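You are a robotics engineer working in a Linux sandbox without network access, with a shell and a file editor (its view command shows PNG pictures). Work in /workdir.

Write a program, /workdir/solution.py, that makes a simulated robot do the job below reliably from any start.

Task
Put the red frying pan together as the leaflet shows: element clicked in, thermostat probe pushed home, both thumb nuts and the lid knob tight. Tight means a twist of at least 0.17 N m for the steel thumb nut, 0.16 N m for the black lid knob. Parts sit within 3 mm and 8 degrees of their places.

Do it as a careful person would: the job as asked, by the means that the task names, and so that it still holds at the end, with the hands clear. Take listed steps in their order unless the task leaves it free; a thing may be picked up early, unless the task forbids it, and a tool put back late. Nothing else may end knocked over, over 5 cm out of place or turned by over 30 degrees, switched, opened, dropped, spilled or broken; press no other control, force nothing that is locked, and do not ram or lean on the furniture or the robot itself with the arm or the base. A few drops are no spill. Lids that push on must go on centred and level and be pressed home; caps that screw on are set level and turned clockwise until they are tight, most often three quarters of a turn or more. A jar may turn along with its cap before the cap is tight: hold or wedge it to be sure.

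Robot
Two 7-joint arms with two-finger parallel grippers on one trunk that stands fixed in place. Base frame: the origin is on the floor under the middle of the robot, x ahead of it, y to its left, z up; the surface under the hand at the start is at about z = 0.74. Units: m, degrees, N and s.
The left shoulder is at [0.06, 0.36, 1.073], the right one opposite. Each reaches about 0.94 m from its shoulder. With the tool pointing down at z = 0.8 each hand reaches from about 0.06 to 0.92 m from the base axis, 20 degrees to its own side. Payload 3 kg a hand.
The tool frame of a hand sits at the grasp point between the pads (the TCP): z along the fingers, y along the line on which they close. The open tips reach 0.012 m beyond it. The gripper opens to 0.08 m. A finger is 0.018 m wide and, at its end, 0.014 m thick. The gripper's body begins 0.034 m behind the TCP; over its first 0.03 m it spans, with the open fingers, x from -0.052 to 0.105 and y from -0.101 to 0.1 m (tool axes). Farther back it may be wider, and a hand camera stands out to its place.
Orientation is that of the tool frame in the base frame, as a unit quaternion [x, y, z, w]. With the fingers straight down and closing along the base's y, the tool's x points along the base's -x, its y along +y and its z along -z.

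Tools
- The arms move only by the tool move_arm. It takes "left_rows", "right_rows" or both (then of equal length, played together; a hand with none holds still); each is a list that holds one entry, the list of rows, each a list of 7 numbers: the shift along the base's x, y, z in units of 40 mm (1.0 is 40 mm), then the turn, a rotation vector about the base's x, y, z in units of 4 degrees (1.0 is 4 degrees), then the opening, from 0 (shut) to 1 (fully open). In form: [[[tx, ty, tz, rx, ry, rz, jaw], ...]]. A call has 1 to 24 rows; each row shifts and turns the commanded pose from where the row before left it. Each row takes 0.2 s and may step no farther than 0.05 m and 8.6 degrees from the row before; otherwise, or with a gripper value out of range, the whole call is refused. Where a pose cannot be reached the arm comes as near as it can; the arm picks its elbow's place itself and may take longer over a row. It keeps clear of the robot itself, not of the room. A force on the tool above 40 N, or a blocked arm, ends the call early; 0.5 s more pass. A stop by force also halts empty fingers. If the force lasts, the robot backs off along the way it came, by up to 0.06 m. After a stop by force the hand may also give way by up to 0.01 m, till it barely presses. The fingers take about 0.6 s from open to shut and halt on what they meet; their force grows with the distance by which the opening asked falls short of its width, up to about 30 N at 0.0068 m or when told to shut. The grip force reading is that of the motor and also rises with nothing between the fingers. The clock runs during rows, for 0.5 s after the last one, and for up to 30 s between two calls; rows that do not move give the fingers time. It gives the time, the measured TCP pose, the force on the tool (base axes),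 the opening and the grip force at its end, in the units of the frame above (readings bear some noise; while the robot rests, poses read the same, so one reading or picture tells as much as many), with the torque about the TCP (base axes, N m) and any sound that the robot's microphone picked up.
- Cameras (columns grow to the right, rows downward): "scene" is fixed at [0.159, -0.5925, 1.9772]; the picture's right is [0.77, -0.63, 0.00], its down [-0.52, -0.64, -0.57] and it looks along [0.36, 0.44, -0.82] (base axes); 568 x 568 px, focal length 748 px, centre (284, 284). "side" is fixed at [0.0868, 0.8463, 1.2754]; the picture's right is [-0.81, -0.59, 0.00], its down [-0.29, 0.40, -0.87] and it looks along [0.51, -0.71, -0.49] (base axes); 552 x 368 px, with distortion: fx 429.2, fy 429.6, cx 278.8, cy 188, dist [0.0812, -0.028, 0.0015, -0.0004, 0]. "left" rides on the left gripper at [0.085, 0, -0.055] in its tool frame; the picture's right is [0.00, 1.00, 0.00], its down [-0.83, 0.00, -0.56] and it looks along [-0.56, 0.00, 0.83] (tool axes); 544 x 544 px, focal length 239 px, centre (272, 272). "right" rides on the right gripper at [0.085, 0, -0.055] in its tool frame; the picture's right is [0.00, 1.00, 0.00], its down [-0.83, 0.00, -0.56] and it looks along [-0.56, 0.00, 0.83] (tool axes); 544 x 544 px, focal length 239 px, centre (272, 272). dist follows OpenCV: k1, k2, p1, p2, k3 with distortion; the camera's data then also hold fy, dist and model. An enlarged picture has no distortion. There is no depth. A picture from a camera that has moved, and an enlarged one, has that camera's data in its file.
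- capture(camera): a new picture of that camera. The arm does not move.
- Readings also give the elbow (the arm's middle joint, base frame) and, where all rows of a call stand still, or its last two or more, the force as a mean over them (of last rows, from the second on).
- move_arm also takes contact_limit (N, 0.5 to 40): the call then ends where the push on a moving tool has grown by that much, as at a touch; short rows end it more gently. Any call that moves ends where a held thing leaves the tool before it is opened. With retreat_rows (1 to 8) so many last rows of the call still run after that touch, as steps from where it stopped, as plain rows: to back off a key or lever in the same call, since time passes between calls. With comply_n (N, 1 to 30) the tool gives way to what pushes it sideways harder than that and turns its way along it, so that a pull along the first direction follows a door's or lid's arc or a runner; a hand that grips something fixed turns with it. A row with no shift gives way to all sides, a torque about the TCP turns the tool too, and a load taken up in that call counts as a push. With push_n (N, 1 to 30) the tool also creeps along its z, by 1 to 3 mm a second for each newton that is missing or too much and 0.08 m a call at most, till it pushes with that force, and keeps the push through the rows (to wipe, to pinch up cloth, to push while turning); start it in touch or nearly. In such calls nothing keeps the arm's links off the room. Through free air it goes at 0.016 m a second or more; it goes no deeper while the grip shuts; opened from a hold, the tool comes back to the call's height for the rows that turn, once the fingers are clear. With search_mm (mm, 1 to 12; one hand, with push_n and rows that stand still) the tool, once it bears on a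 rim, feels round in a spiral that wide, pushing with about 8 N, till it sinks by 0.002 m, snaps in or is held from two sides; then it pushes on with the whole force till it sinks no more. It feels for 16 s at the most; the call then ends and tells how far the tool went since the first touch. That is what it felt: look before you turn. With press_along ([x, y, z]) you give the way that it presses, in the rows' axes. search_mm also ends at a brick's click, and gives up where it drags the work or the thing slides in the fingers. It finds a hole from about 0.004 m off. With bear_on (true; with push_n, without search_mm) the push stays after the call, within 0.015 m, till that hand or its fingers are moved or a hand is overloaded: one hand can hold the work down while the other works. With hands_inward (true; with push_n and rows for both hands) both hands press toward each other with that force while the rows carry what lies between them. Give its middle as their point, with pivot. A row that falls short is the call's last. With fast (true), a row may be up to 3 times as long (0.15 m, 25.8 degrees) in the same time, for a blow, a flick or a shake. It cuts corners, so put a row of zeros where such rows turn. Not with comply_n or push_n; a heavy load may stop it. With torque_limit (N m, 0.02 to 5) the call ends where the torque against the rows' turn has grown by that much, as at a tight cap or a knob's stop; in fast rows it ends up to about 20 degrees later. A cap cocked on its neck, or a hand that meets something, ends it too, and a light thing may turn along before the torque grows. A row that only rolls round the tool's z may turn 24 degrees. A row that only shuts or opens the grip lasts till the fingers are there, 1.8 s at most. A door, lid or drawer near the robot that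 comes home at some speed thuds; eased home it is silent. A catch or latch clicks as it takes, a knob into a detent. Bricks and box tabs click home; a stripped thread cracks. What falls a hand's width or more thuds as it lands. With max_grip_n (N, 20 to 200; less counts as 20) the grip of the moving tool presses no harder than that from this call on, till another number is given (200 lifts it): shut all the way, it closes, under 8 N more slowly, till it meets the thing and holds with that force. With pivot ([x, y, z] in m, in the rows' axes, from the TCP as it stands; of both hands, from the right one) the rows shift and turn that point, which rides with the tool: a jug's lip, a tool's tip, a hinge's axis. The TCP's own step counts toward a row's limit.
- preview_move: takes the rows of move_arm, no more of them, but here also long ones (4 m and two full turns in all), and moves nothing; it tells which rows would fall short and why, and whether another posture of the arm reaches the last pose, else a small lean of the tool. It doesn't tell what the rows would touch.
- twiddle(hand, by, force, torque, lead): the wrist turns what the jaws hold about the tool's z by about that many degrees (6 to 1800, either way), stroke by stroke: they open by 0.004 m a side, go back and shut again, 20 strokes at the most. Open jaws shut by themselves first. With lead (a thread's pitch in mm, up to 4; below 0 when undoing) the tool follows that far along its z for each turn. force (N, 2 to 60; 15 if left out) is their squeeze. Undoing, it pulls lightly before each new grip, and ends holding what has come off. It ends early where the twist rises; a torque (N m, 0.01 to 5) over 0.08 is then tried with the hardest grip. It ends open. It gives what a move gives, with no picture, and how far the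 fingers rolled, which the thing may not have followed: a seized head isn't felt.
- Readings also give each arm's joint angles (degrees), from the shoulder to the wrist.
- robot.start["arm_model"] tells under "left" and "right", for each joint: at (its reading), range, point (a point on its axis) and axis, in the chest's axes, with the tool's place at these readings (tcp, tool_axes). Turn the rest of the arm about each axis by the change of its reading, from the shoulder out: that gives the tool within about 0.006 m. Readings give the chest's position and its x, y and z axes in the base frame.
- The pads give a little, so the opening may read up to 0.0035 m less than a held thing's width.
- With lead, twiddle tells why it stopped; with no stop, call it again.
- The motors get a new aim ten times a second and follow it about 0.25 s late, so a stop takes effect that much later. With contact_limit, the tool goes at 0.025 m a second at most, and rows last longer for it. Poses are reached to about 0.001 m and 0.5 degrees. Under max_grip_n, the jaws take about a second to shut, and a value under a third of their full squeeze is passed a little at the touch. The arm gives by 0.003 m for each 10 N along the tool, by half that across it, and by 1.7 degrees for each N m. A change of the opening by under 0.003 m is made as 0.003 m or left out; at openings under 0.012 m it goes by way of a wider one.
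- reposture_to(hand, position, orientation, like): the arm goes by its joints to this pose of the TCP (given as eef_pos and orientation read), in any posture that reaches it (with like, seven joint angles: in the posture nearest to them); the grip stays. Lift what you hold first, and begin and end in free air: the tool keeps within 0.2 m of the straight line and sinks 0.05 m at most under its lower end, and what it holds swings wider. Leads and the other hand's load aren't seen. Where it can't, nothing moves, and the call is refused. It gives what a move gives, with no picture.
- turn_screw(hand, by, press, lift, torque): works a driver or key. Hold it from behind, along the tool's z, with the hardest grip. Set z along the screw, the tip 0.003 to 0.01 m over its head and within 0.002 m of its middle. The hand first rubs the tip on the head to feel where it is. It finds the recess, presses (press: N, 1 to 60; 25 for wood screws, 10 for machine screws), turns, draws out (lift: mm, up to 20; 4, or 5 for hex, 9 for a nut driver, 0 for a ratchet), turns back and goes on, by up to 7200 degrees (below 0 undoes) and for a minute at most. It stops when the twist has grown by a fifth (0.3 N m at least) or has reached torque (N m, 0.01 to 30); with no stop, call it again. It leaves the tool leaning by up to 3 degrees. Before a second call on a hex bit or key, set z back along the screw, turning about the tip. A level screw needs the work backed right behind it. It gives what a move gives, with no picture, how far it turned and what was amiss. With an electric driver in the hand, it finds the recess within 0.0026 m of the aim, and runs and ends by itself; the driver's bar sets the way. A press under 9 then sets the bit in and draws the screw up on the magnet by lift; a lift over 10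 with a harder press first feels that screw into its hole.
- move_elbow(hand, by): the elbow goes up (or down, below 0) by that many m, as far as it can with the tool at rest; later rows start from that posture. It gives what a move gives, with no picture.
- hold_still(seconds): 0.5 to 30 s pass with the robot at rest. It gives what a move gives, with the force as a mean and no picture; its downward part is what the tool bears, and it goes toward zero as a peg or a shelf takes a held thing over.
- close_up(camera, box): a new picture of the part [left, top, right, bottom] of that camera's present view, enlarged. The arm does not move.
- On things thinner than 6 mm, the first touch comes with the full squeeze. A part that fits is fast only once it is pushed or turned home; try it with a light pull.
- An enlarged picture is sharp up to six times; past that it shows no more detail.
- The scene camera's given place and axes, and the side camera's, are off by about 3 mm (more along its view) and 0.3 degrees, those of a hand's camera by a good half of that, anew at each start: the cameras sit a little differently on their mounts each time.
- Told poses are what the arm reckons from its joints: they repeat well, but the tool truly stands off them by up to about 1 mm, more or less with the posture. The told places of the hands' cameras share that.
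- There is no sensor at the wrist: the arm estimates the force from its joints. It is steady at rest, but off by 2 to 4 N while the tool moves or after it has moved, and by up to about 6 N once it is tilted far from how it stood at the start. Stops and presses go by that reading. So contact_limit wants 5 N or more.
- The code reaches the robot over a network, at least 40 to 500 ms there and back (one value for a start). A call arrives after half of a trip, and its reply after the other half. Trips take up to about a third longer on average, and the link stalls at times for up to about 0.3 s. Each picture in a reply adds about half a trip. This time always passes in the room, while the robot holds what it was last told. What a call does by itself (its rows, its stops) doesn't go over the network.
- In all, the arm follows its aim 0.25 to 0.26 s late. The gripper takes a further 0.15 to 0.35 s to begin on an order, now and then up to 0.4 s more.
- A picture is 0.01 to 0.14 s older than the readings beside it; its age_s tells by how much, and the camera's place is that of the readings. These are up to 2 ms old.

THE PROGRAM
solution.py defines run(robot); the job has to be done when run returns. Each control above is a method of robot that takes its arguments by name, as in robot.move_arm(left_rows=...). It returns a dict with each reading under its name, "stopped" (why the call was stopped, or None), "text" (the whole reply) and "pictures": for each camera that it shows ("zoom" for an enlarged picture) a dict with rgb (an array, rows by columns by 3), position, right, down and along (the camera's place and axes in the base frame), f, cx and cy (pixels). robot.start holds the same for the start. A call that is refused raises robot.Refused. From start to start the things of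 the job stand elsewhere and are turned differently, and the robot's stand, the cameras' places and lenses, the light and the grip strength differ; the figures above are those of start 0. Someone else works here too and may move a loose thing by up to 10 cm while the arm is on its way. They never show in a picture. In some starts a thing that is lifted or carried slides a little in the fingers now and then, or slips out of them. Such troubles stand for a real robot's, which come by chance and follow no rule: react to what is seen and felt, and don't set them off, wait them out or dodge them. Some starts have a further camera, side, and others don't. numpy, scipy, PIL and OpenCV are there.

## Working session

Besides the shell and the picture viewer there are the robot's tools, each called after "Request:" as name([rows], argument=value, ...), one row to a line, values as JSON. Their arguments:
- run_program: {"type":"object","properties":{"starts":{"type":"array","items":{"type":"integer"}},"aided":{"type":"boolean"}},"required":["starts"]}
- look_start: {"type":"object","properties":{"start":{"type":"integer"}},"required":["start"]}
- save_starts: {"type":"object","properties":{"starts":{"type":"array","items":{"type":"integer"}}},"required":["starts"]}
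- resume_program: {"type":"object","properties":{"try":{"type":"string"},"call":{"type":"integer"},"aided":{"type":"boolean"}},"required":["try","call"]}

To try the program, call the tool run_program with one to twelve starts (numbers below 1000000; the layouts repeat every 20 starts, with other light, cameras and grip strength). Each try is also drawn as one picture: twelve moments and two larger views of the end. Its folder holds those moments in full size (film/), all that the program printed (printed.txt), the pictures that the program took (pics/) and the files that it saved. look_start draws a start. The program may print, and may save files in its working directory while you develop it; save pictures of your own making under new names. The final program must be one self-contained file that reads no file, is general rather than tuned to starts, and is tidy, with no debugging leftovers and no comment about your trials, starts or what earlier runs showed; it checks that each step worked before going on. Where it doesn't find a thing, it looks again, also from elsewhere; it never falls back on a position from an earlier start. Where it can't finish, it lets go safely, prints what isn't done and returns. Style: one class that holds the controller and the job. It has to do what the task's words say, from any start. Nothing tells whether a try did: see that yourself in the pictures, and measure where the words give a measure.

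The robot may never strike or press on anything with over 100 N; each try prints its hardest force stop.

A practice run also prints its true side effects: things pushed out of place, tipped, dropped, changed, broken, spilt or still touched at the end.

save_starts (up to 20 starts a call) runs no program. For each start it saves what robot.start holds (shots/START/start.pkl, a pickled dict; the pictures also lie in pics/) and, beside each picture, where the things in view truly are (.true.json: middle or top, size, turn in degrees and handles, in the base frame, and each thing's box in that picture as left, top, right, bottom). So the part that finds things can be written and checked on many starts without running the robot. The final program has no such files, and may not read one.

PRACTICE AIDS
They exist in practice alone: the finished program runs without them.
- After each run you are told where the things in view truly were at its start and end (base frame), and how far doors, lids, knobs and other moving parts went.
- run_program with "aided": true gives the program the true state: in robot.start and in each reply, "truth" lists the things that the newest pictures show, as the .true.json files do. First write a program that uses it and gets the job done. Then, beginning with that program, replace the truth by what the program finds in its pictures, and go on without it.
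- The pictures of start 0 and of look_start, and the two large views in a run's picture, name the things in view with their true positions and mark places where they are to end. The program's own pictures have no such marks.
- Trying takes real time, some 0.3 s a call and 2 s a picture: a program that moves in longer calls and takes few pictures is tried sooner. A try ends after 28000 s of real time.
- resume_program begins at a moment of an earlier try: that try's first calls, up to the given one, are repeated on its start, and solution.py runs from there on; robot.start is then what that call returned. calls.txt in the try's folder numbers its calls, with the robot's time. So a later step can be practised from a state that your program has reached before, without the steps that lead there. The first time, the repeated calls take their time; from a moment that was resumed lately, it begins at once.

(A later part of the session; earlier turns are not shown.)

```bash
cd /workdir; cat src/a_head.py
```

```text
"""Puts the red frying pan together with two arms. Lengths are in mm, angles in degrees.

Each part is found in the hand cameras by its outline, measured again once it is in the
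fingers, set in place by touch and checked before the next step of the leaflet begins.
"""
from contextlib import suppress
from functools import lru_cache
from itertools import islice, product
from types import SimpleNamespace

import cv2
import numpy as np
from scipy.linalg import block_diag
from scipy.spatial import ConvexHull
from scipy.spatial.transform import Rotation

HANDS = ("left", "right")
SIDE = {"left": 1.0, "right": -1.0}
TABLE = 740.0
TRAY_FLOOR = 4.0
FINGERTIP = 12.0
FULL_OPENING = 80.0
UPPER_ARM, FOREARM = 327.0, 393.0
ARM_ERROR = 0.6
SHOULDER = {hand: np.array([60.0, 360.0 * SIDE[hand], 1073.0]) for hand in HANDS}


class Setback(Exception):
    """Something went amiss that a new look and another try may mend."""


# ---------------------------------------------------------------- geometry

def frame(x=0.0, y=0.0, z=0.0, yaw=0.0):
    """A level 4x4 pose."""
    pose = turned([0.0, 0.0, yaw])
    pose[:3, 3] = x, y, z
    return pose


def turned(rotation_vector):
    pose = np.eye(4)
    pose[:3, :3] = Rotation.from_rotvec(rotation_vector, degrees=True).as_matrix()
    return pose


def inverse(pose):
    return np.linalg.inv(pose)


def apply(pose, points):
    return np.asarray(points, float) @ pose[:3, :3].T + pose[:3, 3]


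def shifted(pose, shift):
    """The pose moved along the base axes."""
    return frame(*shift) @ pose


def raised(pose, rise):
    return shifted(pose, (0.0, 0.0, rise))


def rotation_between(start, end):
    return Rotation.from_matrix(end[:3, :3] @ start[:3, :3].T).as_rotvec(degrees=True)


def yaw_of(pose):
    """The turn about the vertical, read from the y axis so that a tool and a part agree."""
    return float(np.degrees(np.arctan2(-pose[0, 1], pose[1, 1])))


def tilt_of(pose):
    return float(np.degrees(np.arccos(np.clip(pose[2, 2], -1.0, 1.0))))


def tumbled(pose):
    return pose[2, 2] < 0.95


def corner_angle(first, second, opposite):
    """The angle between two sides of a triangle."""
    return float(np.degrees(np.arccos(np.clip((first ** 2 + second ** 2 - opposite ** 2) / (2 * first * second), -1, 1))))


def levelled(pose):
    return frame(*pose[:3, 3], yaw_of(pose))


def wrap(angle, period=360.0):
    return (angle + period / 2) % period - period / 2


def unit(vectors):
    return vectors / (np.linalg.norm(vectors, axis=-1, keepdims=True) + 1e-12)


def norm(vector):
    return float(np.linalg.norm(vector))


def cheapest(options, extra, patience=np.inf):
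    """Of (cost, option) pairs, the one that costs least with extra(option) added.

    extra is asked sparingly; after as many options as patience allows, the best so far will do.
    """
    best = np.inf, None
    for index, (cost, option) in enumerate(sorted(options, key=lambda entry: entry[0])):
        if cost >= best[0] or index > patience and best[0] < np.inf:
            break
        cost += extra(option)
        if cost < best[0]:
            best = cost, option
    return best


DOWN = turned([0.0, 180.0, 0.0])
CAMERA_MOUNT = frame(85.0, 0.0, -55.0) @ turned([0.0, -34.22, 0.0]) @ frame(yaw=90.0)
CAMERA_F, CAMERA_SIZE = 239.4, 544
PARKING = {hand: frame(330.0, 680.0 * SIDE[hand], 1120.0) @ DOWN for hand in HANDS}
SURVEY_PLACES = {"left": ((485.0, 350.0), (725.0, 350.0), (690.0, 90.0)),
                 "right": ((485.0, -200.0), (725.0, -200.0), (515.0, 60.0))}
SURVEY_SHIFTS = ((0.0, 0.0), (-70.0, 70.0), (-20.0, -80.0))


# ---------------------------------------------------------------- shapes of the parts
# An edge is a table of samples: place, direction, the change of colour across it from its left
# to its right (for a closed outline: from inside to outside), and the radius if it is a rod's flank.

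LIGHTER = np.ones(3) / np.sqrt(3.0)
DARKER = -LIGHTER
REDDER = np.array([1.0, -1.4, 0.4]) / np.sqrt(3.12)
ANY = np.zeros(3)


def line(start, end, change=ANY, spacing=1.5):
    start, end = np.array(start, float), np.array(end, float)
    count = max(3, int(norm(end - start) / spacing))
    places = start + ((np.arange(count) + 0.5) / count)[:, None] * (end - start)
    return np.hstack([places, np.tile(np.r_[unit(end - start), change, 0.0], (count, 1))])


def ring(radius, z, change=ANY, centre=(0.0, 0.0)):
    angles = np.linspace(0.0, 2 * np.pi, int(np.clip(4 * radius, 24, 200)), endpoint=False)
    cos, sin, zero = np.cos(angles), np.sin(angles), np.zeros(len(angles))
    return np.c_[centre[0] + radius * cos, centre[1] + radius * sin, zero + z,
                 -sin, cos, zero, np.tile(change, (len(angles), 1)), zero]


def rectangle(x0, x1, y0, y1, z, change=ANY, corner=0.7, spacing=1.5):
    return np.vstack([line((x0 + corner, y0, z), (x1 - corner, y0, z), change, spacing),
                      line((x1, y0 + corner, z), (x1, y1 - corner, z), change, spacing),
                      line((x1 - corner, y1, z), (x0 + corner, y1, z), change, spacing),
                      line((x0, y1 - corner, z), (x0, y0 + corner, z), change, spacing)])


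def rod(axis, radius):
    """Both flanks of a round rod along the given edge."""
    flank = np.c_[axis[:, :9], np.full(len(axis), radius)]
    return np.vstack([flank, flank * [1, 1, 1, -1, -1, -1, 1, 1, 1, 1]])


def moved(edges, pose):
    return np.c_[apply(pose, edges[:, :3]), edges[:, 3:6] @ pose[:3, :3].T, edges[:, 6:]]


def both_ends(edges):
    return np.vstack([edges, moved(edges, frame(yaw=180.0))])


def block(x0, x1, y0, y1, z0, z1, fillet=0.0):
    """The corners of a box, with rounded edges if asked."""
    corners = np.array([[x, y, z] for x in (x0 + fillet, x1 - fillet) for y in (y0 + fillet, y1 - fillet)
                        for z in (z0 + fillet, z1 - fillet)])
    if not fillet:
        return corners
    ball = unit(np.mgrid[-2:3, -2:3, -2:3].reshape(3, -1).T.astype(float))
    points = (corners[:, None] + fillet * ball).reshape(-1, 3)
    return points[ConvexHull(points).vertices]


def lathe(profile, centre=(0.0, 0.0)):
    """The corners of a turned body, from (radius, height) pairs."""
    angles = np.linspace(0.0, 2 * np.pi, 48, endpoint=False)
    return np.array([[centre[0] + radius * np.cos(angle), centre[1] + radius * np.sin(angle), z]
                     for radius, z in profile for angle in angles])


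def disc(inner, outer, z, centre=(0.0, 0.0)):
    points = patch(-outer, outer, -outer, outer, z)
    radii = np.hypot(points[:, 0], points[:, 1])
    return points[(radii >= inner) & (radii <= outer)] + [*centre, 0.0]


def patch(x0, x1, y0, y1, z):
    x, y = np.meshgrid(np.linspace(x0, x1, int((x1 - x0) / 1.5) + 2), np.linspace(y0, y1, int((y1 - y0) / 1.5) + 2))
    return np.c_[x.ravel(), y.ravel(), np.full(x.size, float(z))]


def mirrored(points):
    return np.vstack([points, points * [-1.0, 1.0, 1.0]])


def shape(edges, solids=(), screens=(), sketch=(), period=0.0, middle=(0.0, 0.0, 0.0), radius=20.0, grid=2.0,
          least=0.6, outline=LIGHTER, well=None, yaws=None):
    """What a thing looks like.

    edges are fixed on it; solids are convex bodies whose silhouettes count as edges, with the
    change of colour given by outline; screens only hide edges; well is a ring at the bottom of
    a round hollow, with the radius and height of the brim that hides part of it. sketch lists
    (channel, weight, samples) for the coarse search, which tries the given yaws or a whole
    period, the turn after which the thing looks the same (0: round). least is the share of the
    edges that a picture has to bear out.
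    """
    faces = [np.unique(ConvexHull(body).equations.round(4), axis=0) for body in (*solids, *screens)]
    if yaws is None:
        yaws = np.linspace(0.0, period, max(1, int(np.radians(period) * radius / (3.0 * grid))), endpoint=False)
    edges = np.vstack([np.zeros((0, 10)), *edges])
    balls = np.vstack([edges[:, [0, 1, 2, 9]], *(np.c_[body, np.zeros(len(body))] for body in solids)])
    return SimpleNamespace(edges=edges, solids=solids, faces=faces, balls=balls, sketch=sketch,
                           period=period, middle=np.array(middle, float), radius=radius, grid=grid, least=least,
                           outline=outline, well=well, yaws=yaws)


def attitudes(form):
    """Turns that cover the ways in which a thing may come to lie; only small things end on their side or back."""
    for tilt in np.arange(0.0, 181.0, 15.0) if form.radius < 60.0 else np.arange(0.0, 51.0, 7.0):
        for way in np.linspace(0.0, 360.0, 1 + int(24 * np.sin(np.radians(tilt))), endpoint=False):
            for yaw in np.arange(0.0, form.period or 1.0, 18.0):
                yield frame(yaw=way) @ turned([tilt, 0.0, 0.0]) @ frame(yaw=yaw - way)


def resting(form, attitude):
    """The pose in which a thing in this attitude touches the plane z = 0, with its middle over the origin."""
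    attitude = shifted(attitude, -attitude[:3, 3])
    upright, lowest = ((form.balls[:, :3] @ up - form.balls[:, 3]).min() for up in ((0.0, 0.0, 1.0), attitude[2, :3]))
    return frame(*-apply(attitude, form.middle)[:2], upright - lowest) @ attitude


def toppled(form, attitude):
    """The attitude into which a thing falls when it is let go in the given one: its middle sinks while it can."""
    tips = np.array([turned(4.0 * way) for way in np.vstack([np.zeros(3), ring(1.0, 0.0)[::2, :3]])])
    while True:
        heights = ((tips @ attitude)[:, 2, :3] @ (form.middle - form.balls[:, :3]).T + form.balls[:, 3]).max(axis=1)
        if heights.min() > heights[0] - 0.02:
            return attitude
        attitude = tips[heights.argmin()] @ attitude


def path(corners, z, change=ANY):
    return np.vstack([line((*start, z), (*end, z), change) for start, end in zip(corners, corners[1:])])


STUD_X = 112.0
LEAFLET_SLOPE = 0.364
SOCKET_EDGES = np.vstack([rectangle(-13.1, 13.1, -13.1, 13.1, 43), rectangle(-8.4, 8.4, -5.4, 5.4, 43, LIGHTER)])
STAND_WALL = lathe([(92, 24), (92, 65)])
TONGUE = block(-24, 24, -169, -86, 19, 25.7, 2.0)
PORT_BLOCK = block(-20, 20, -116.6, -86, 25.7, 55)
PAN_RIM = [ring(82.9, 45, LIGHTER), ring(86.0, 45, -REDDER)]
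PAN_FLOOR = ring(78.6, 4.2, DARKER), 82.9, 45
PAN_BODY = lathe([(81.5, 0.3), (86, 45)])
LUG_EDGES = path([(92, -13.7), (124.9, -13.7), (124.9, 13.7), (92, 13.7)], 25.7)
STUD_FLANKS = rod(line((STUD_X, 0, 30), (STUD_X, 0, 53)), 2.9)
HANDLE_LOOP = path([(19, -21), (32.7, -21), (38.4, -19.5), (42.5, -15.3), (44, -9.7),
                    (44, 9.7), (42.5, 15.3), (38.4, 19.5), (32.7, 21), (19, 21)], 7, LIGHTER)
HANDLE_BLOCK = block(-16, 16, -20, 20, 6, 24)
ELEMENT_BLOCK = block(-13, 13, -10, 10, 11, 22)
ELEMENT_RODS = [rod(ring(43.9, 16, LIGHTER), 3.6), both_ends(rod(line((15, 0, 16), (39, 0, 16), LIGHTER), 3.05))]
LID_HUB = lathe([(13.9, 23.7), (13.9, 39.4), (13.2, 40.1)])
KNOB_HEAD = lathe([(19, 14.2), (20, 15.2), (20, 24.1), (19.5, 25.8), (18.3, 27.0), (16.6, 27.5)])
PROBE_BODY = block(-21.8, 21.8, -25.9, 25.8, 0.9, 26, 4.5)
PROBE_DIAL = lathe([(16.9, 27), (16.9, 34.4)], (0.0, -1.1))

SHAPES = {
    "tray": shape([rectangle(-135, 135, -175, 175, 12, ANY, 18.0, 8.0)],
                  sketch=[("pale", 0.5, rectangle(-129, 129, -169, 169, 10, spacing=3.0)),
                          ("pale", -0.5, rectangle(-143, 143, -183, 183, 10, spacing=3.0))],
                  period=180.0, radius=225.0, grid=4.0, least=0.7),
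    "leaflet": shape([line((-210, 0, 0.5), (210, 0, 0.5), ANY, 6.0),
                      *[line((x, 0, 0), (x, 150 * LEAFLET_SLOPE, 150), ANY, 4.0) for x in (-210, 210)]],
                     sketch=[("pale", -0.3, patch(-200, 200, -20, -10, 0)), ("pale", 0.3, patch(-200, 200, 5, 9, 20)),
                             ("pale", 0.2, mirrored(patch(190, 204, 13, 17, 40))),
                             ("pale", -0.2, mirrored(patch(218, 232, 0, 4, 5)))],
                     period=360.0, radius=235.0, grid=5.0, least=0.3, yaws=np.arange(-135.0, -44.0, 3.0)),
    "stand": shape([], [STAND_WALL, TONGUE, PORT_BLOCK], (),
                   [("dark", 0.25, disc(76, 90, 62)), ("dark", -0.25, disc(108, 116, 45)),
                    ("dark", 0.25, patch(-20, 20, -165, -125, 26)),
                    ("dark", -0.25, mirrored(patch(30, 40, -165, -125, 26))),
                    ("dark", -0.15, rectangle(-11, 11, -10, 10, 43))],
                   360.0, (0, -35, 45), 135.0, 3.0, 0.52, well=(SOCKET_EDGES, 85.6, 65)),
    "socket": shape([SOCKET_EDGES], period=180.0, middle=(0, 0, 43), radius=22.0, least=0.7),
    "port": shape([path([(20, -94), (20, -116.6), (-20, -116.6), (-20, -94)], 55)], [TONGUE], [PORT_BLOCK, STAND_WALL],
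                  period=360.0, middle=(0, -130, 30), radius=55.0, least=0.55),
    "dish": shape([ring(66.0, 17), ring(62.9, 17), ring(19.5, 3)], well=(ring(57.2, 3), 62.9, 17),
                  sketch=[("edge", 0.4, ring(64, 17)), ("edge", 0.3, ring(57, 3)), ("edge", 0.3, ring(19.5, 3))],
                  middle=(0, 0, 10), radius=70.0),
    "element": shape([rectangle(-12.9, 12.9, -9.85, 9.85, 22), *ELEMENT_RODS], screens=[ELEMENT_BLOCK],
                     sketch=[("dark", 0.3, disc(42, 46, 16)), ("dark", -0.15, disc(52, 56, 16)),
                             ("dark", -0.15, disc(31, 36, 16)), ("dark", 0.2, mirrored(patch(17, 40, -1, 1, 16))),
                             ("dark", -0.2, patch(-10, 10, -8, 8, 22))],
                     period=180.0, middle=(0, 0, 16), radius=50.0, least=0.7),
    "pan": shape([*PAN_RIM, both_ends(LUG_EDGES), both_ends(STUD_FLANKS)], [PAN_BODY], outline=-REDDER, well=PAN_FLOOR,
                 sketch=[("red", 0.4, disc(83, 86, 45)), ("dark", 0.15, disc(70, 80, 45)),
                         ("red", -0.15, disc(70, 80, 45)), ("edge", 0.3, both_ends(LUG_EDGES))],
                 period=180.0, middle=(0, 0, 40), radius=130.0, grid=3.0),
    "rim": shape(PAN_RIM, middle=(0, 0, 45), radius=90.0),
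    "lug": shape([LUG_EDGES, STUD_FLANKS, ring(2.6, 55.6, centre=(STUD_X, 0))], screens=[PAN_BODY], period=360.0,
                 middle=(STUD_X, 0, 38), radius=26.0),
    "stud": shape([rod(line((0, 0, -10), (0, 0, -2), spacing=0.5), 2.9), ring(2.6, -0.4)], middle=(0, 0, -4)),
    "handle": shape([ring(3.8, 24, LIGHTER), rectangle(-16, 16, -20, 20, 24), rod(HANDLE_LOOP, 5.95)],
                    screens=[HANDLE_BLOCK],
                    sketch=[("dark", 0.25, patch(-13, 13, -17, 17, 24)), ("dark", 0.25, HANDLE_LOOP),
                            ("dark", -0.25, patch(25, 34, -10, 10, 7)),
                            ("dark", -0.25, rectangle(-25, 57, -34, 34, 10, corner=8.0))],
                    period=360.0, middle=(17, 0, 15), radius=42.0),
    "nut": shape([ring(11.6, 14), ring(3.3, 14, LIGHTER)],
                 sketch=[("light", 0.3, disc(6, 9.5, 14)), ("light", -0.3, disc(0, 2, 14)), ("edge", 0.7, ring(12, 14)),
                         ("warm", -0.15, disc(5, 10, 14)), ("warm", 0.15, disc(16, 20, 14))],
                 middle=(0, 0, 10), radius=16.0, grid=1.0, least=0.7),
    "lid": shape([ring(86.2, 10.5), ring(77.0, 10.5)], [LID_HUB], (),
                 [("edge", 0.25, ring(86, 10.5)), ("edge", 0.25, ring(77, 10.5)),
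                  ("dark", 0.25, disc(5, 12, 38)), ("dark", -0.25, disc(26, 40, 30))],
                 middle=(0, 0, 20), radius=90.0),
    "knob": shape([], [KNOB_HEAD, lathe([(11.9, 0), (11.9, 14)])], (),
                  [("dark", 0.5, disc(0, 18, 22)), ("dark", -0.5, disc(25, 29, 22))],
                  middle=(0, 0, 18), radius=25.0, least=0.7),
    "probe": shape([ring(16.9, 34.4, centre=(0.0, -1.1)), rod(line((0, 29, 14), (0, 47, 14), spacing=0.9), 4.0)],
                   [PROBE_BODY, PROBE_DIAL], (),
                   [("cold", 0.5, patch(-18, 18, -22, 22, 24)), ("cold", -0.5, rectangle(-29, 29, -33, 33, 15, corner=2.0)),
                    ("edge", 0.3, rectangle(-21.8, 21.8, -25.9, 25.9, 18, corner=4.0)),
                    ("edge", 0.2, np.vstack([line((x, 30, 14), (x, 46, 14)) for x in (-4.0, 4.0)]))],
                   360.0, (0, 0, 20), 48.0, least=0.55, outline=ANY),
    "tumbled element": shape(ELEMENT_RODS, [ELEMENT_BLOCK, block(-8, 8, -5, 5, 0, 11)], period=180.0, middle=(0, 0, 16),
                             radius=50.0, outline=ANY),
    "tumbled handle": shape([ring(3.8, 24), ring(3.8, 6), rod(HANDLE_LOOP, 5.95)],
                            [HANDLE_BLOCK, block(-16, 16, 14.5, 20, 0, 6), block(-16, 16, -20, -14.5, 0, 6)],
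                            period=360.0, middle=(17, 0, 15), radius=42.0),
    "tumbled nut": shape([ring(3.3, 14), ring(3.3, 0)], [lathe([(12, 0), (12, 14)])], middle=(0, 0, 7), radius=16.0,
                         grid=1.0, outline=ANY),
}
ALL_ROUND = {name: f"tumbled {name}" if f"tumbled {name}" in SHAPES else name for name in SHAPES}

# How far a shape may be off, along and about x, y and z.
LEVEL = (30.0, 30.0, 1.5, 0.1, 0.1, 30.0)
SETTLING = (30.0, 30.0, 4.0, 3.0, 3.0, 30.0)
TILTED = (30.0, 30.0, 15.0, 25.0, 25.0, 30.0)
LYING = (30.0, 30.0, 0.4, 5.0, 5.0, 30.0)
GRIPPED = (3.5, 0.5, 5.0, 1.0, 8.0, 1.5)
PINCHED = (3.5, 1.0, 5.0, 6.0, 8.0, 1.5)

# Seams of the finger pad on the tool's +y side at full opening; they locate the camera on its mount.
PAD_EDGES = np.vstack([line((8.6, 49.5, -5.0), (8.6, 49.5, 7.5), LIGHTER, 0.6),
                       line((-7.0, 48.3, -6.0), (7.0, 48.3, -6.0), LIGHTER, 0.6),
                       line((8.6, 47.0, 9.4), (8.6, 41.0, 9.4), LIGHTER, 0.6)])


# ---------------------------------------------------------------- the room that things and hands take up

def prism(x0, x1, y0, y1, top, corner=0.0, wall=np.inf):
    """An upright body with all the room below it: a rounded rectangle, hollow if it has a wall."""
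    return [(x0 + x1) / 2, (y0 + y1) / 2, (x1 - x0) / 2, (y1 - y0) / 2, top, corner, wall]


def drum(radius, top, wall=np.inf, x=0.0):
    return prism(x - radius, x + radius, -radius, radius, top, radius, wall)


BULK = {kind: np.array(prisms) for kind, prisms in {
    "tray": [prism(-135, 135, -175, 175, 12, 18, 6), prism(-135, 135, -175, 175, TRAY_FLOOR - 1.5, 18)],
    "leaflet": [prism(-220, 220, LEAFLET_SLOPE * z - 8, 193, z + 15) for z in range(0, 265, 15)],
    "stand": [drum(93, 65, 7.4), drum(86, 57, 12), drum(75, 30), prism(-13, 13, -13, 13, 43),
              prism(-24, 24, -169, -86, 26), prism(-20, 20, -118, -92, 55),
              prism(86, 97, -25, 25, 85), prism(-97, -86, -25, 25, 85)],
    "dish": [drum(66, 17, 6), drum(62, 3)],
    "element": [drum(47.5, 20, 7.5), prism(-44, 44, -3, 3, 19), prism(-13, 13, -10, 10, 22)],
    "pan": [drum(86, 45, 5), drum(82, 4), prism(84, 125, -14, 14, 26), prism(-125, -84, -14, 14, 26),
            drum(3, 56, x=STUD_X), drum(3, 56, x=-STUD_X)],
    "handle": [prism(-16, 16, -20, 20, 24), prism(10, 50, -27, 27, 13, 10)],
    "nut": [drum(12.5, 14)],
    "lid": [drum(86, 12), drum(70, 18), drum(45, 24), drum(14, 40), drum(3, 52)],
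    "knob": [drum(20, 28)],
    "probe": [prism(-22, 22, -26, 26, 26, 4), drum(17, 35), prism(-4, 4, 20, 49, 18)],
}.items()}
HEIGHT = {kind: bulk[:, 4].max() for kind, bulk in BULK.items()}
SPAN = {kind: np.hypot(*(np.abs(bulk[:, :2]) + bulk[:, 2:4]).T).max() for kind, bulk in BULK.items()}


def new_thing(kind, pose):
    """missed is set while the thing isn't where it was last seen."""
    return SimpleNamespace(kind=kind, pose=pose, missed=False)


def distance(kind, points):
    """From each point, given in the thing's own frame, to its bulk; below zero inside."""
    x, y, half_x, half_y, top, corner, wall = BULK[kind].T
    dx, dy = np.abs(points[..., 0:1] - x) - half_x + corner, np.abs(points[..., 1:2] - y) - half_y + corner
    aside = np.hypot(np.maximum(dx, 0.0), np.maximum(dy, 0.0)) + np.minimum(np.maximum(dx, dy), 0.0) - corner
    aside, above = np.maximum(aside, -aside - wall), points[..., 2:3] - top
    outside = np.hypot(np.maximum(aside, 0.0), np.maximum(above, 0.0))
    return (outside + np.minimum(np.maximum(aside, above), 0.0)).min(axis=-1)


def clearance(points, things, allowance=0.0):
    """The least distance from the points, less their allowance, to the things; 60 at the most."""
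    low, high, least = points.min(axis=0) - 60.0, points.max(axis=0) + 60.0, 60.0
    for thing in things:
        place, span = thing.pose[:3, 3], SPAN[thing.kind]
        if (place[:2] + span > low[:2]).all() and (place[:2] - span < high[:2]).all() \
                and place[2] + HEIGHT[thing.kind] > low[2]:
            local = apply(inverse(thing.pose), points)
            gaps = distance(thing.kind, local)
            least = min(least, ((np.maximum(gaps, -local[:, 2]) if tumbled(thing.pose) else gaps) - allowance).min())
    return least


def hides(thing, eye, points):
    """Which of the points the thing hides from the eye."""
    eye, points = apply(inverse(thing.pose), eye), apply(inverse(thing.pose), points)
    hidden = np.zeros(points.shape[:-1], bool)
    for z in np.linspace(0.0, HEIGHT[thing.kind], 8):
        share = (eye[2] - z) / np.maximum(eye[2] - points[..., 2:], 1e-6)
        hidden |= (share[..., 0] < 0.98) & (distance(thing.kind, eye + share * (points - eye)) < 1.5)
    return hidden


def covers(thing, eye, point):
    """Whether the thing stands at the point or in front of it; a tray doesn't count."""
    below = apply(inverse(thing.pose), point) * [1.0, 1.0, 0.0]
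    return thing.kind != "tray" and (distance(thing.kind, below) < 5.0 or hides(thing, eye, point))


def slab(x0, x1, y0, y1, z, spacing):
    xs, ys = (np.linspace(low, high, int((high - low) / spacing) + 2) for low, high in ((x0, x1), (y0, y1)))
    return np.array([[x, y, z] for x in xs for y in ys])


@lru_cache(maxsize=None)
def footprint(kind, margin=0.0):
    """Points that cover the underside of a thing and a margin around it."""
    span = SPAN[kind] + margin
    points = slab(-span, span, -span, span, 0.0, max(3.0, span / 18.0))
    return points[distance(kind, points) <= margin + 1.0]


@lru_cache(maxsize=None)
def envelope(kind):
    """Points below and above a thing that enclose it."""
    return np.vstack([footprint(kind), footprint(kind) + (0.0, 0.0, HEIGHT[kind])])


@lru_cache(maxsize=None)
def hand_points(opening):
    """The hand's underside and corners in the tool frame, with the distance that each point should keep."""
    fingers = np.vstack([slab(-9, 9, opening / 2, opening / 2 + 14 + max(0.0, -0.5 * z), z, 5.0)
                         for z in (FINGERTIP, 0.0, -12.0, -24.0)])
    body = np.vstack([slab(-31, 31, -101, 101, -34, 10.0), slab(-52, -38, -50, 50, -40, 10.0),
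                      slab(38, 110, -16, 16, -46, 9.0), slab(-52, 31, -101, 101, -95, 40.0),
                      slab(75, 110, -16, 16, -88, 40.0), slab(-55, 55, -105, 105, -150, 40.0),
                      slab(-60, 60, -60, 60, -210, 40.0), slab(-60, 60, -60, 60, -290, 40.0)])
    return (np.vstack([fingers, fingers * [1.0, -1.0, 1.0], body]),
            np.r_[np.full(2 * len(fingers), 0.5), np.full(len(body), 4.0)])


# ---------------------------------------------------------------- how the parts are held and where they go

def new_grip(pose, width, opening, cost=0.0):
    """pose is the tool's in the part's frame, width what the jaws read on the part, opening what they open to."""
    return SimpleNamespace(pose=pose, width=width, opening=opening, cost=cost)


def top_grips(width, opening, tips, yaws=(0.0,), y=0.0, cost=0.0):
    """Grips from above, upright or leaning, with the fingertips at the height tips."""
    grips = []
    for yaw, lean in product(yaws, (0.0, -14.0, 14.0, -26.0, 26.0, -38.0, 38.0)):
        z = tips + FINGERTIP * np.cos(np.radians(lean)) + 9.0 * abs(np.sin(np.radians(lean)))
        pose = frame(0.0, y, z, yaw) @ turned([0.0, lean, 0.0]) @ DOWN
        grips.append(new_grip(pose, width, opening, cost + abs(lean) / 10.0))
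    return grips


def releases(kind, grip):
    """The best ways to let go of a part so held on z = 0: their cost, the tool's pose and where the part comes to rest."""
    form, (points, allowance), found = SHAPES[ALL_ROUND[kind]], hand_points(grip.opening), []
    for lean, roll in product(range(-90, 40, 8), (0, -14, 14, -27, 27)):
        pose = resting(form, turned([roll, 0.0, 0.0]) @ turned([0.0, -lean, 0.0]) @ DOWN @ inverse(grip.pose))
        if (apply(pose @ grip.pose, points)[:, 2] - allowance).min() > 0.5:
            found.append((tilt_of(pose) / 10.0 + (abs(lean) + abs(roll)) / 50.0, pose))
    ways = []
    for cost, pose in sorted(found, key=lambda entry: entry[0])[:4]:
        rest = resting(form, toppled(form, pose))
        ways.append(SimpleNamespace(cost=cost + tilt_of(rest) / 10.0, tool=pose @ grip.pose, rest=rest))
    return sorted(ways, key=lambda way: way.cost)


@lru_cache(maxsize=None)
def side_grips(kind):
    """Grips from all around each line on which the jaws can close on a tumbled part, with their releases."""
    grips = []
    for (width, axis), angle, back, yaw in product(CLOSING_LINES.get(kind, ()), range(0, 360, 10), (0, 6, 17), (0, 180)):
        grip = new_grip(axis @ turned([0.0, angle, 0.0]) @ frame(z=back, yaw=yaw) @ DOWN, width, width + 15.0, back / 12.0)
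        points, pinch = apply(grip.pose, hand_points(width + 3.0)[0]), apply(grip.pose, [0.0, 0.0, 4.0])
        if distance(kind, pinch) < 0.0 < pinch[2] and np.maximum(distance(kind, points), -points[:, 2]).min() > 0.0:
            grip.releases = releases(kind, grip)
            grips += [grip] * bool(grip.releases)
    return grips


def part(count, grips, lead_in, stations=(np.eye(4),), pegged=False, play=6.0):
    """count says how many there are.

    stations are the poses, from its seat, at which the hand holds it; it is let down to the first
    of them and may touch from lead_in above that on. A pegged part has to find a pin or a hole.
    A part that lies level at the height of its seat is in it if it is seen within play of it.
    """
    return SimpleNamespace(count=count, grips=grips, lead_in=lead_in, stations=stations, pegged=pegged, play=play)


PARTS = {
    "pan": part(1, [new_grip(frame(yaw=-40 * way) @ frame(0, -83.2, 32) @ turned([6, 0, 0]) @ frame(yaw=90 - 90 * way) @ DOWN,
                         3.2, 14) for way in (1, -1)], 8, play=2.6),
    "lid": part(1, top_grips(27.5, 42, 26.0), 6),
    "dish": part(1, [new_grip(frame(0, 65.6, 20.5) @ turned([-19, 0, 0]) @ frame(z=back, yaw=yaw) @ DOWN, 3.2, 14, back)
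                     for yaw in (0, 180) for back in (0, 3)], 30, [frame(0.0, -0.4, 13.0) @ turned([12, 0, 0])]),
    "element": part(1, top_grips(19.5, 36, 11.5), 10, pegged=True),
    "handle": part(2, top_grips(39.7, 54, 11.0, (0, 180)) + top_grips(31.7, 44, 14.5, (90, -90), cost=1.5), 30,
                   pegged=True),
    "knob": part(1, top_grips(38.0, 54, 13.0), 8, [frame(z=3.2)], pegged=True),
    "probe": part(1, top_grips(43.7, 58, 9.5, (90, -90), -5.0), 2, [frame(y=-29.0), frame()], play=2.6),
    "nut": part(2, top_grips(23.7, 32, 3.0) + top_grips(23.7, 32, 9.3, cost=1.2), 6, [frame(z=6.0)], pegged=True),
}
# The width between the jaws and a frame whose y axis is the line.
CLOSING_LINES = {
    "element": [(19.5, frame(z=16.0))],
    "handle": [(39.7, frame(z=14.0)), (23.7, frame(z=12.0) @ turned([90, 0, 0]))],
    "knob": [(39.5, frame(z=20.0))],
    "probe": [(43.7, frame(0.0, -5.0, 14.0, 90.0)), (51.7, frame(z=14.0))],
    "nut": [(23.7, frame(z=7.0))],
}
NUT_REVERSED = frame(z=HEIGHT["nut"]) @ DOWN
SCREWS = ("nut", "knob")
PUSH_FITS = ("element", "probe")
PITCH = 1.0
TIGHT = 0.17
STROKE = 120.0
BEARING_DOWN = {"push_n": 22.0, "torque_limit": 0.45}
SWEEP = [frame(yaw=-angle) for angle in np.linspace(0.0, STROKE, 5)]
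PORT_DEPTH = 21.7
# Where the probe's pin tries the port: to the side, and above its height on the tongue.
POKES = sorted(product((0.0, 1.3, -1.3, 2.6, -2.6), (0.6, 1.8, -0.5, 3.0)), key=lambda poke: np.hypot(poke[0], poke[1] - 0.8))
LEEWAY = 2.6
CONFIRMED = 0.52
LONGEST_DRAG = 45.0
AWKWARD = 10.0


def step(name, kind, base, seat, *marks):
    """A step of the leaflet: the part goes to seat, given in the frame of the earlier part named base.

    The hand takes aim by the marks: (shape, name of the part that bears it, its pose on that part).
    """
    return SimpleNamespace(name=name, kind=kind, base=base, seat=seat, marks=marks)


ENDS = {"first": frame(), "second": frame(yaw=180.0)}
STEPS = [
    step("dish", "dish", "stand", frame(z=30.0), ("socket", "stand", frame())),
    step("element", "element", "stand", frame(z=33.8), ("socket", "stand", frame())),
    step("pan", "pan", "stand", frame(z=58.0), ("element", "element", frame())),
    *[step(f"{end} handle", "handle", "pan", turn @ frame(STUD_X, 0.0, 20.5), ("lug", "pan", turn))
      for end, turn in ENDS.items()],
    *[step(f"{end} nut", "nut", "pan", turn @ frame(STUD_X, 0.0, 44.2), ("handle", f"{end} handle", frame()),
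           ("stud", "pan", turn @ frame(STUD_X, 0.0, 56.0))) for end, turn in ENDS.items()],
    step("lid", "lid", "pan", frame(z=39.4), ("rim", "pan", frame())),
    step("knob", "knob", "lid", frame(z=39.6), ("lid", "lid", frame())),
    step("probe", "probe", "stand", frame(0.0, -143.7, 27.8), ("port", "stand", frame())),
]


def assembled(stand_pose):
    """The stand and the parts in their seats, by the name of their step."""
    whole = {"stand": new_thing("stand", stand_pose)}
    for each in STEPS:
        whole[each.name] = new_thing(each.kind, whole[each.base].pose @ each.seat)
    return whole
```

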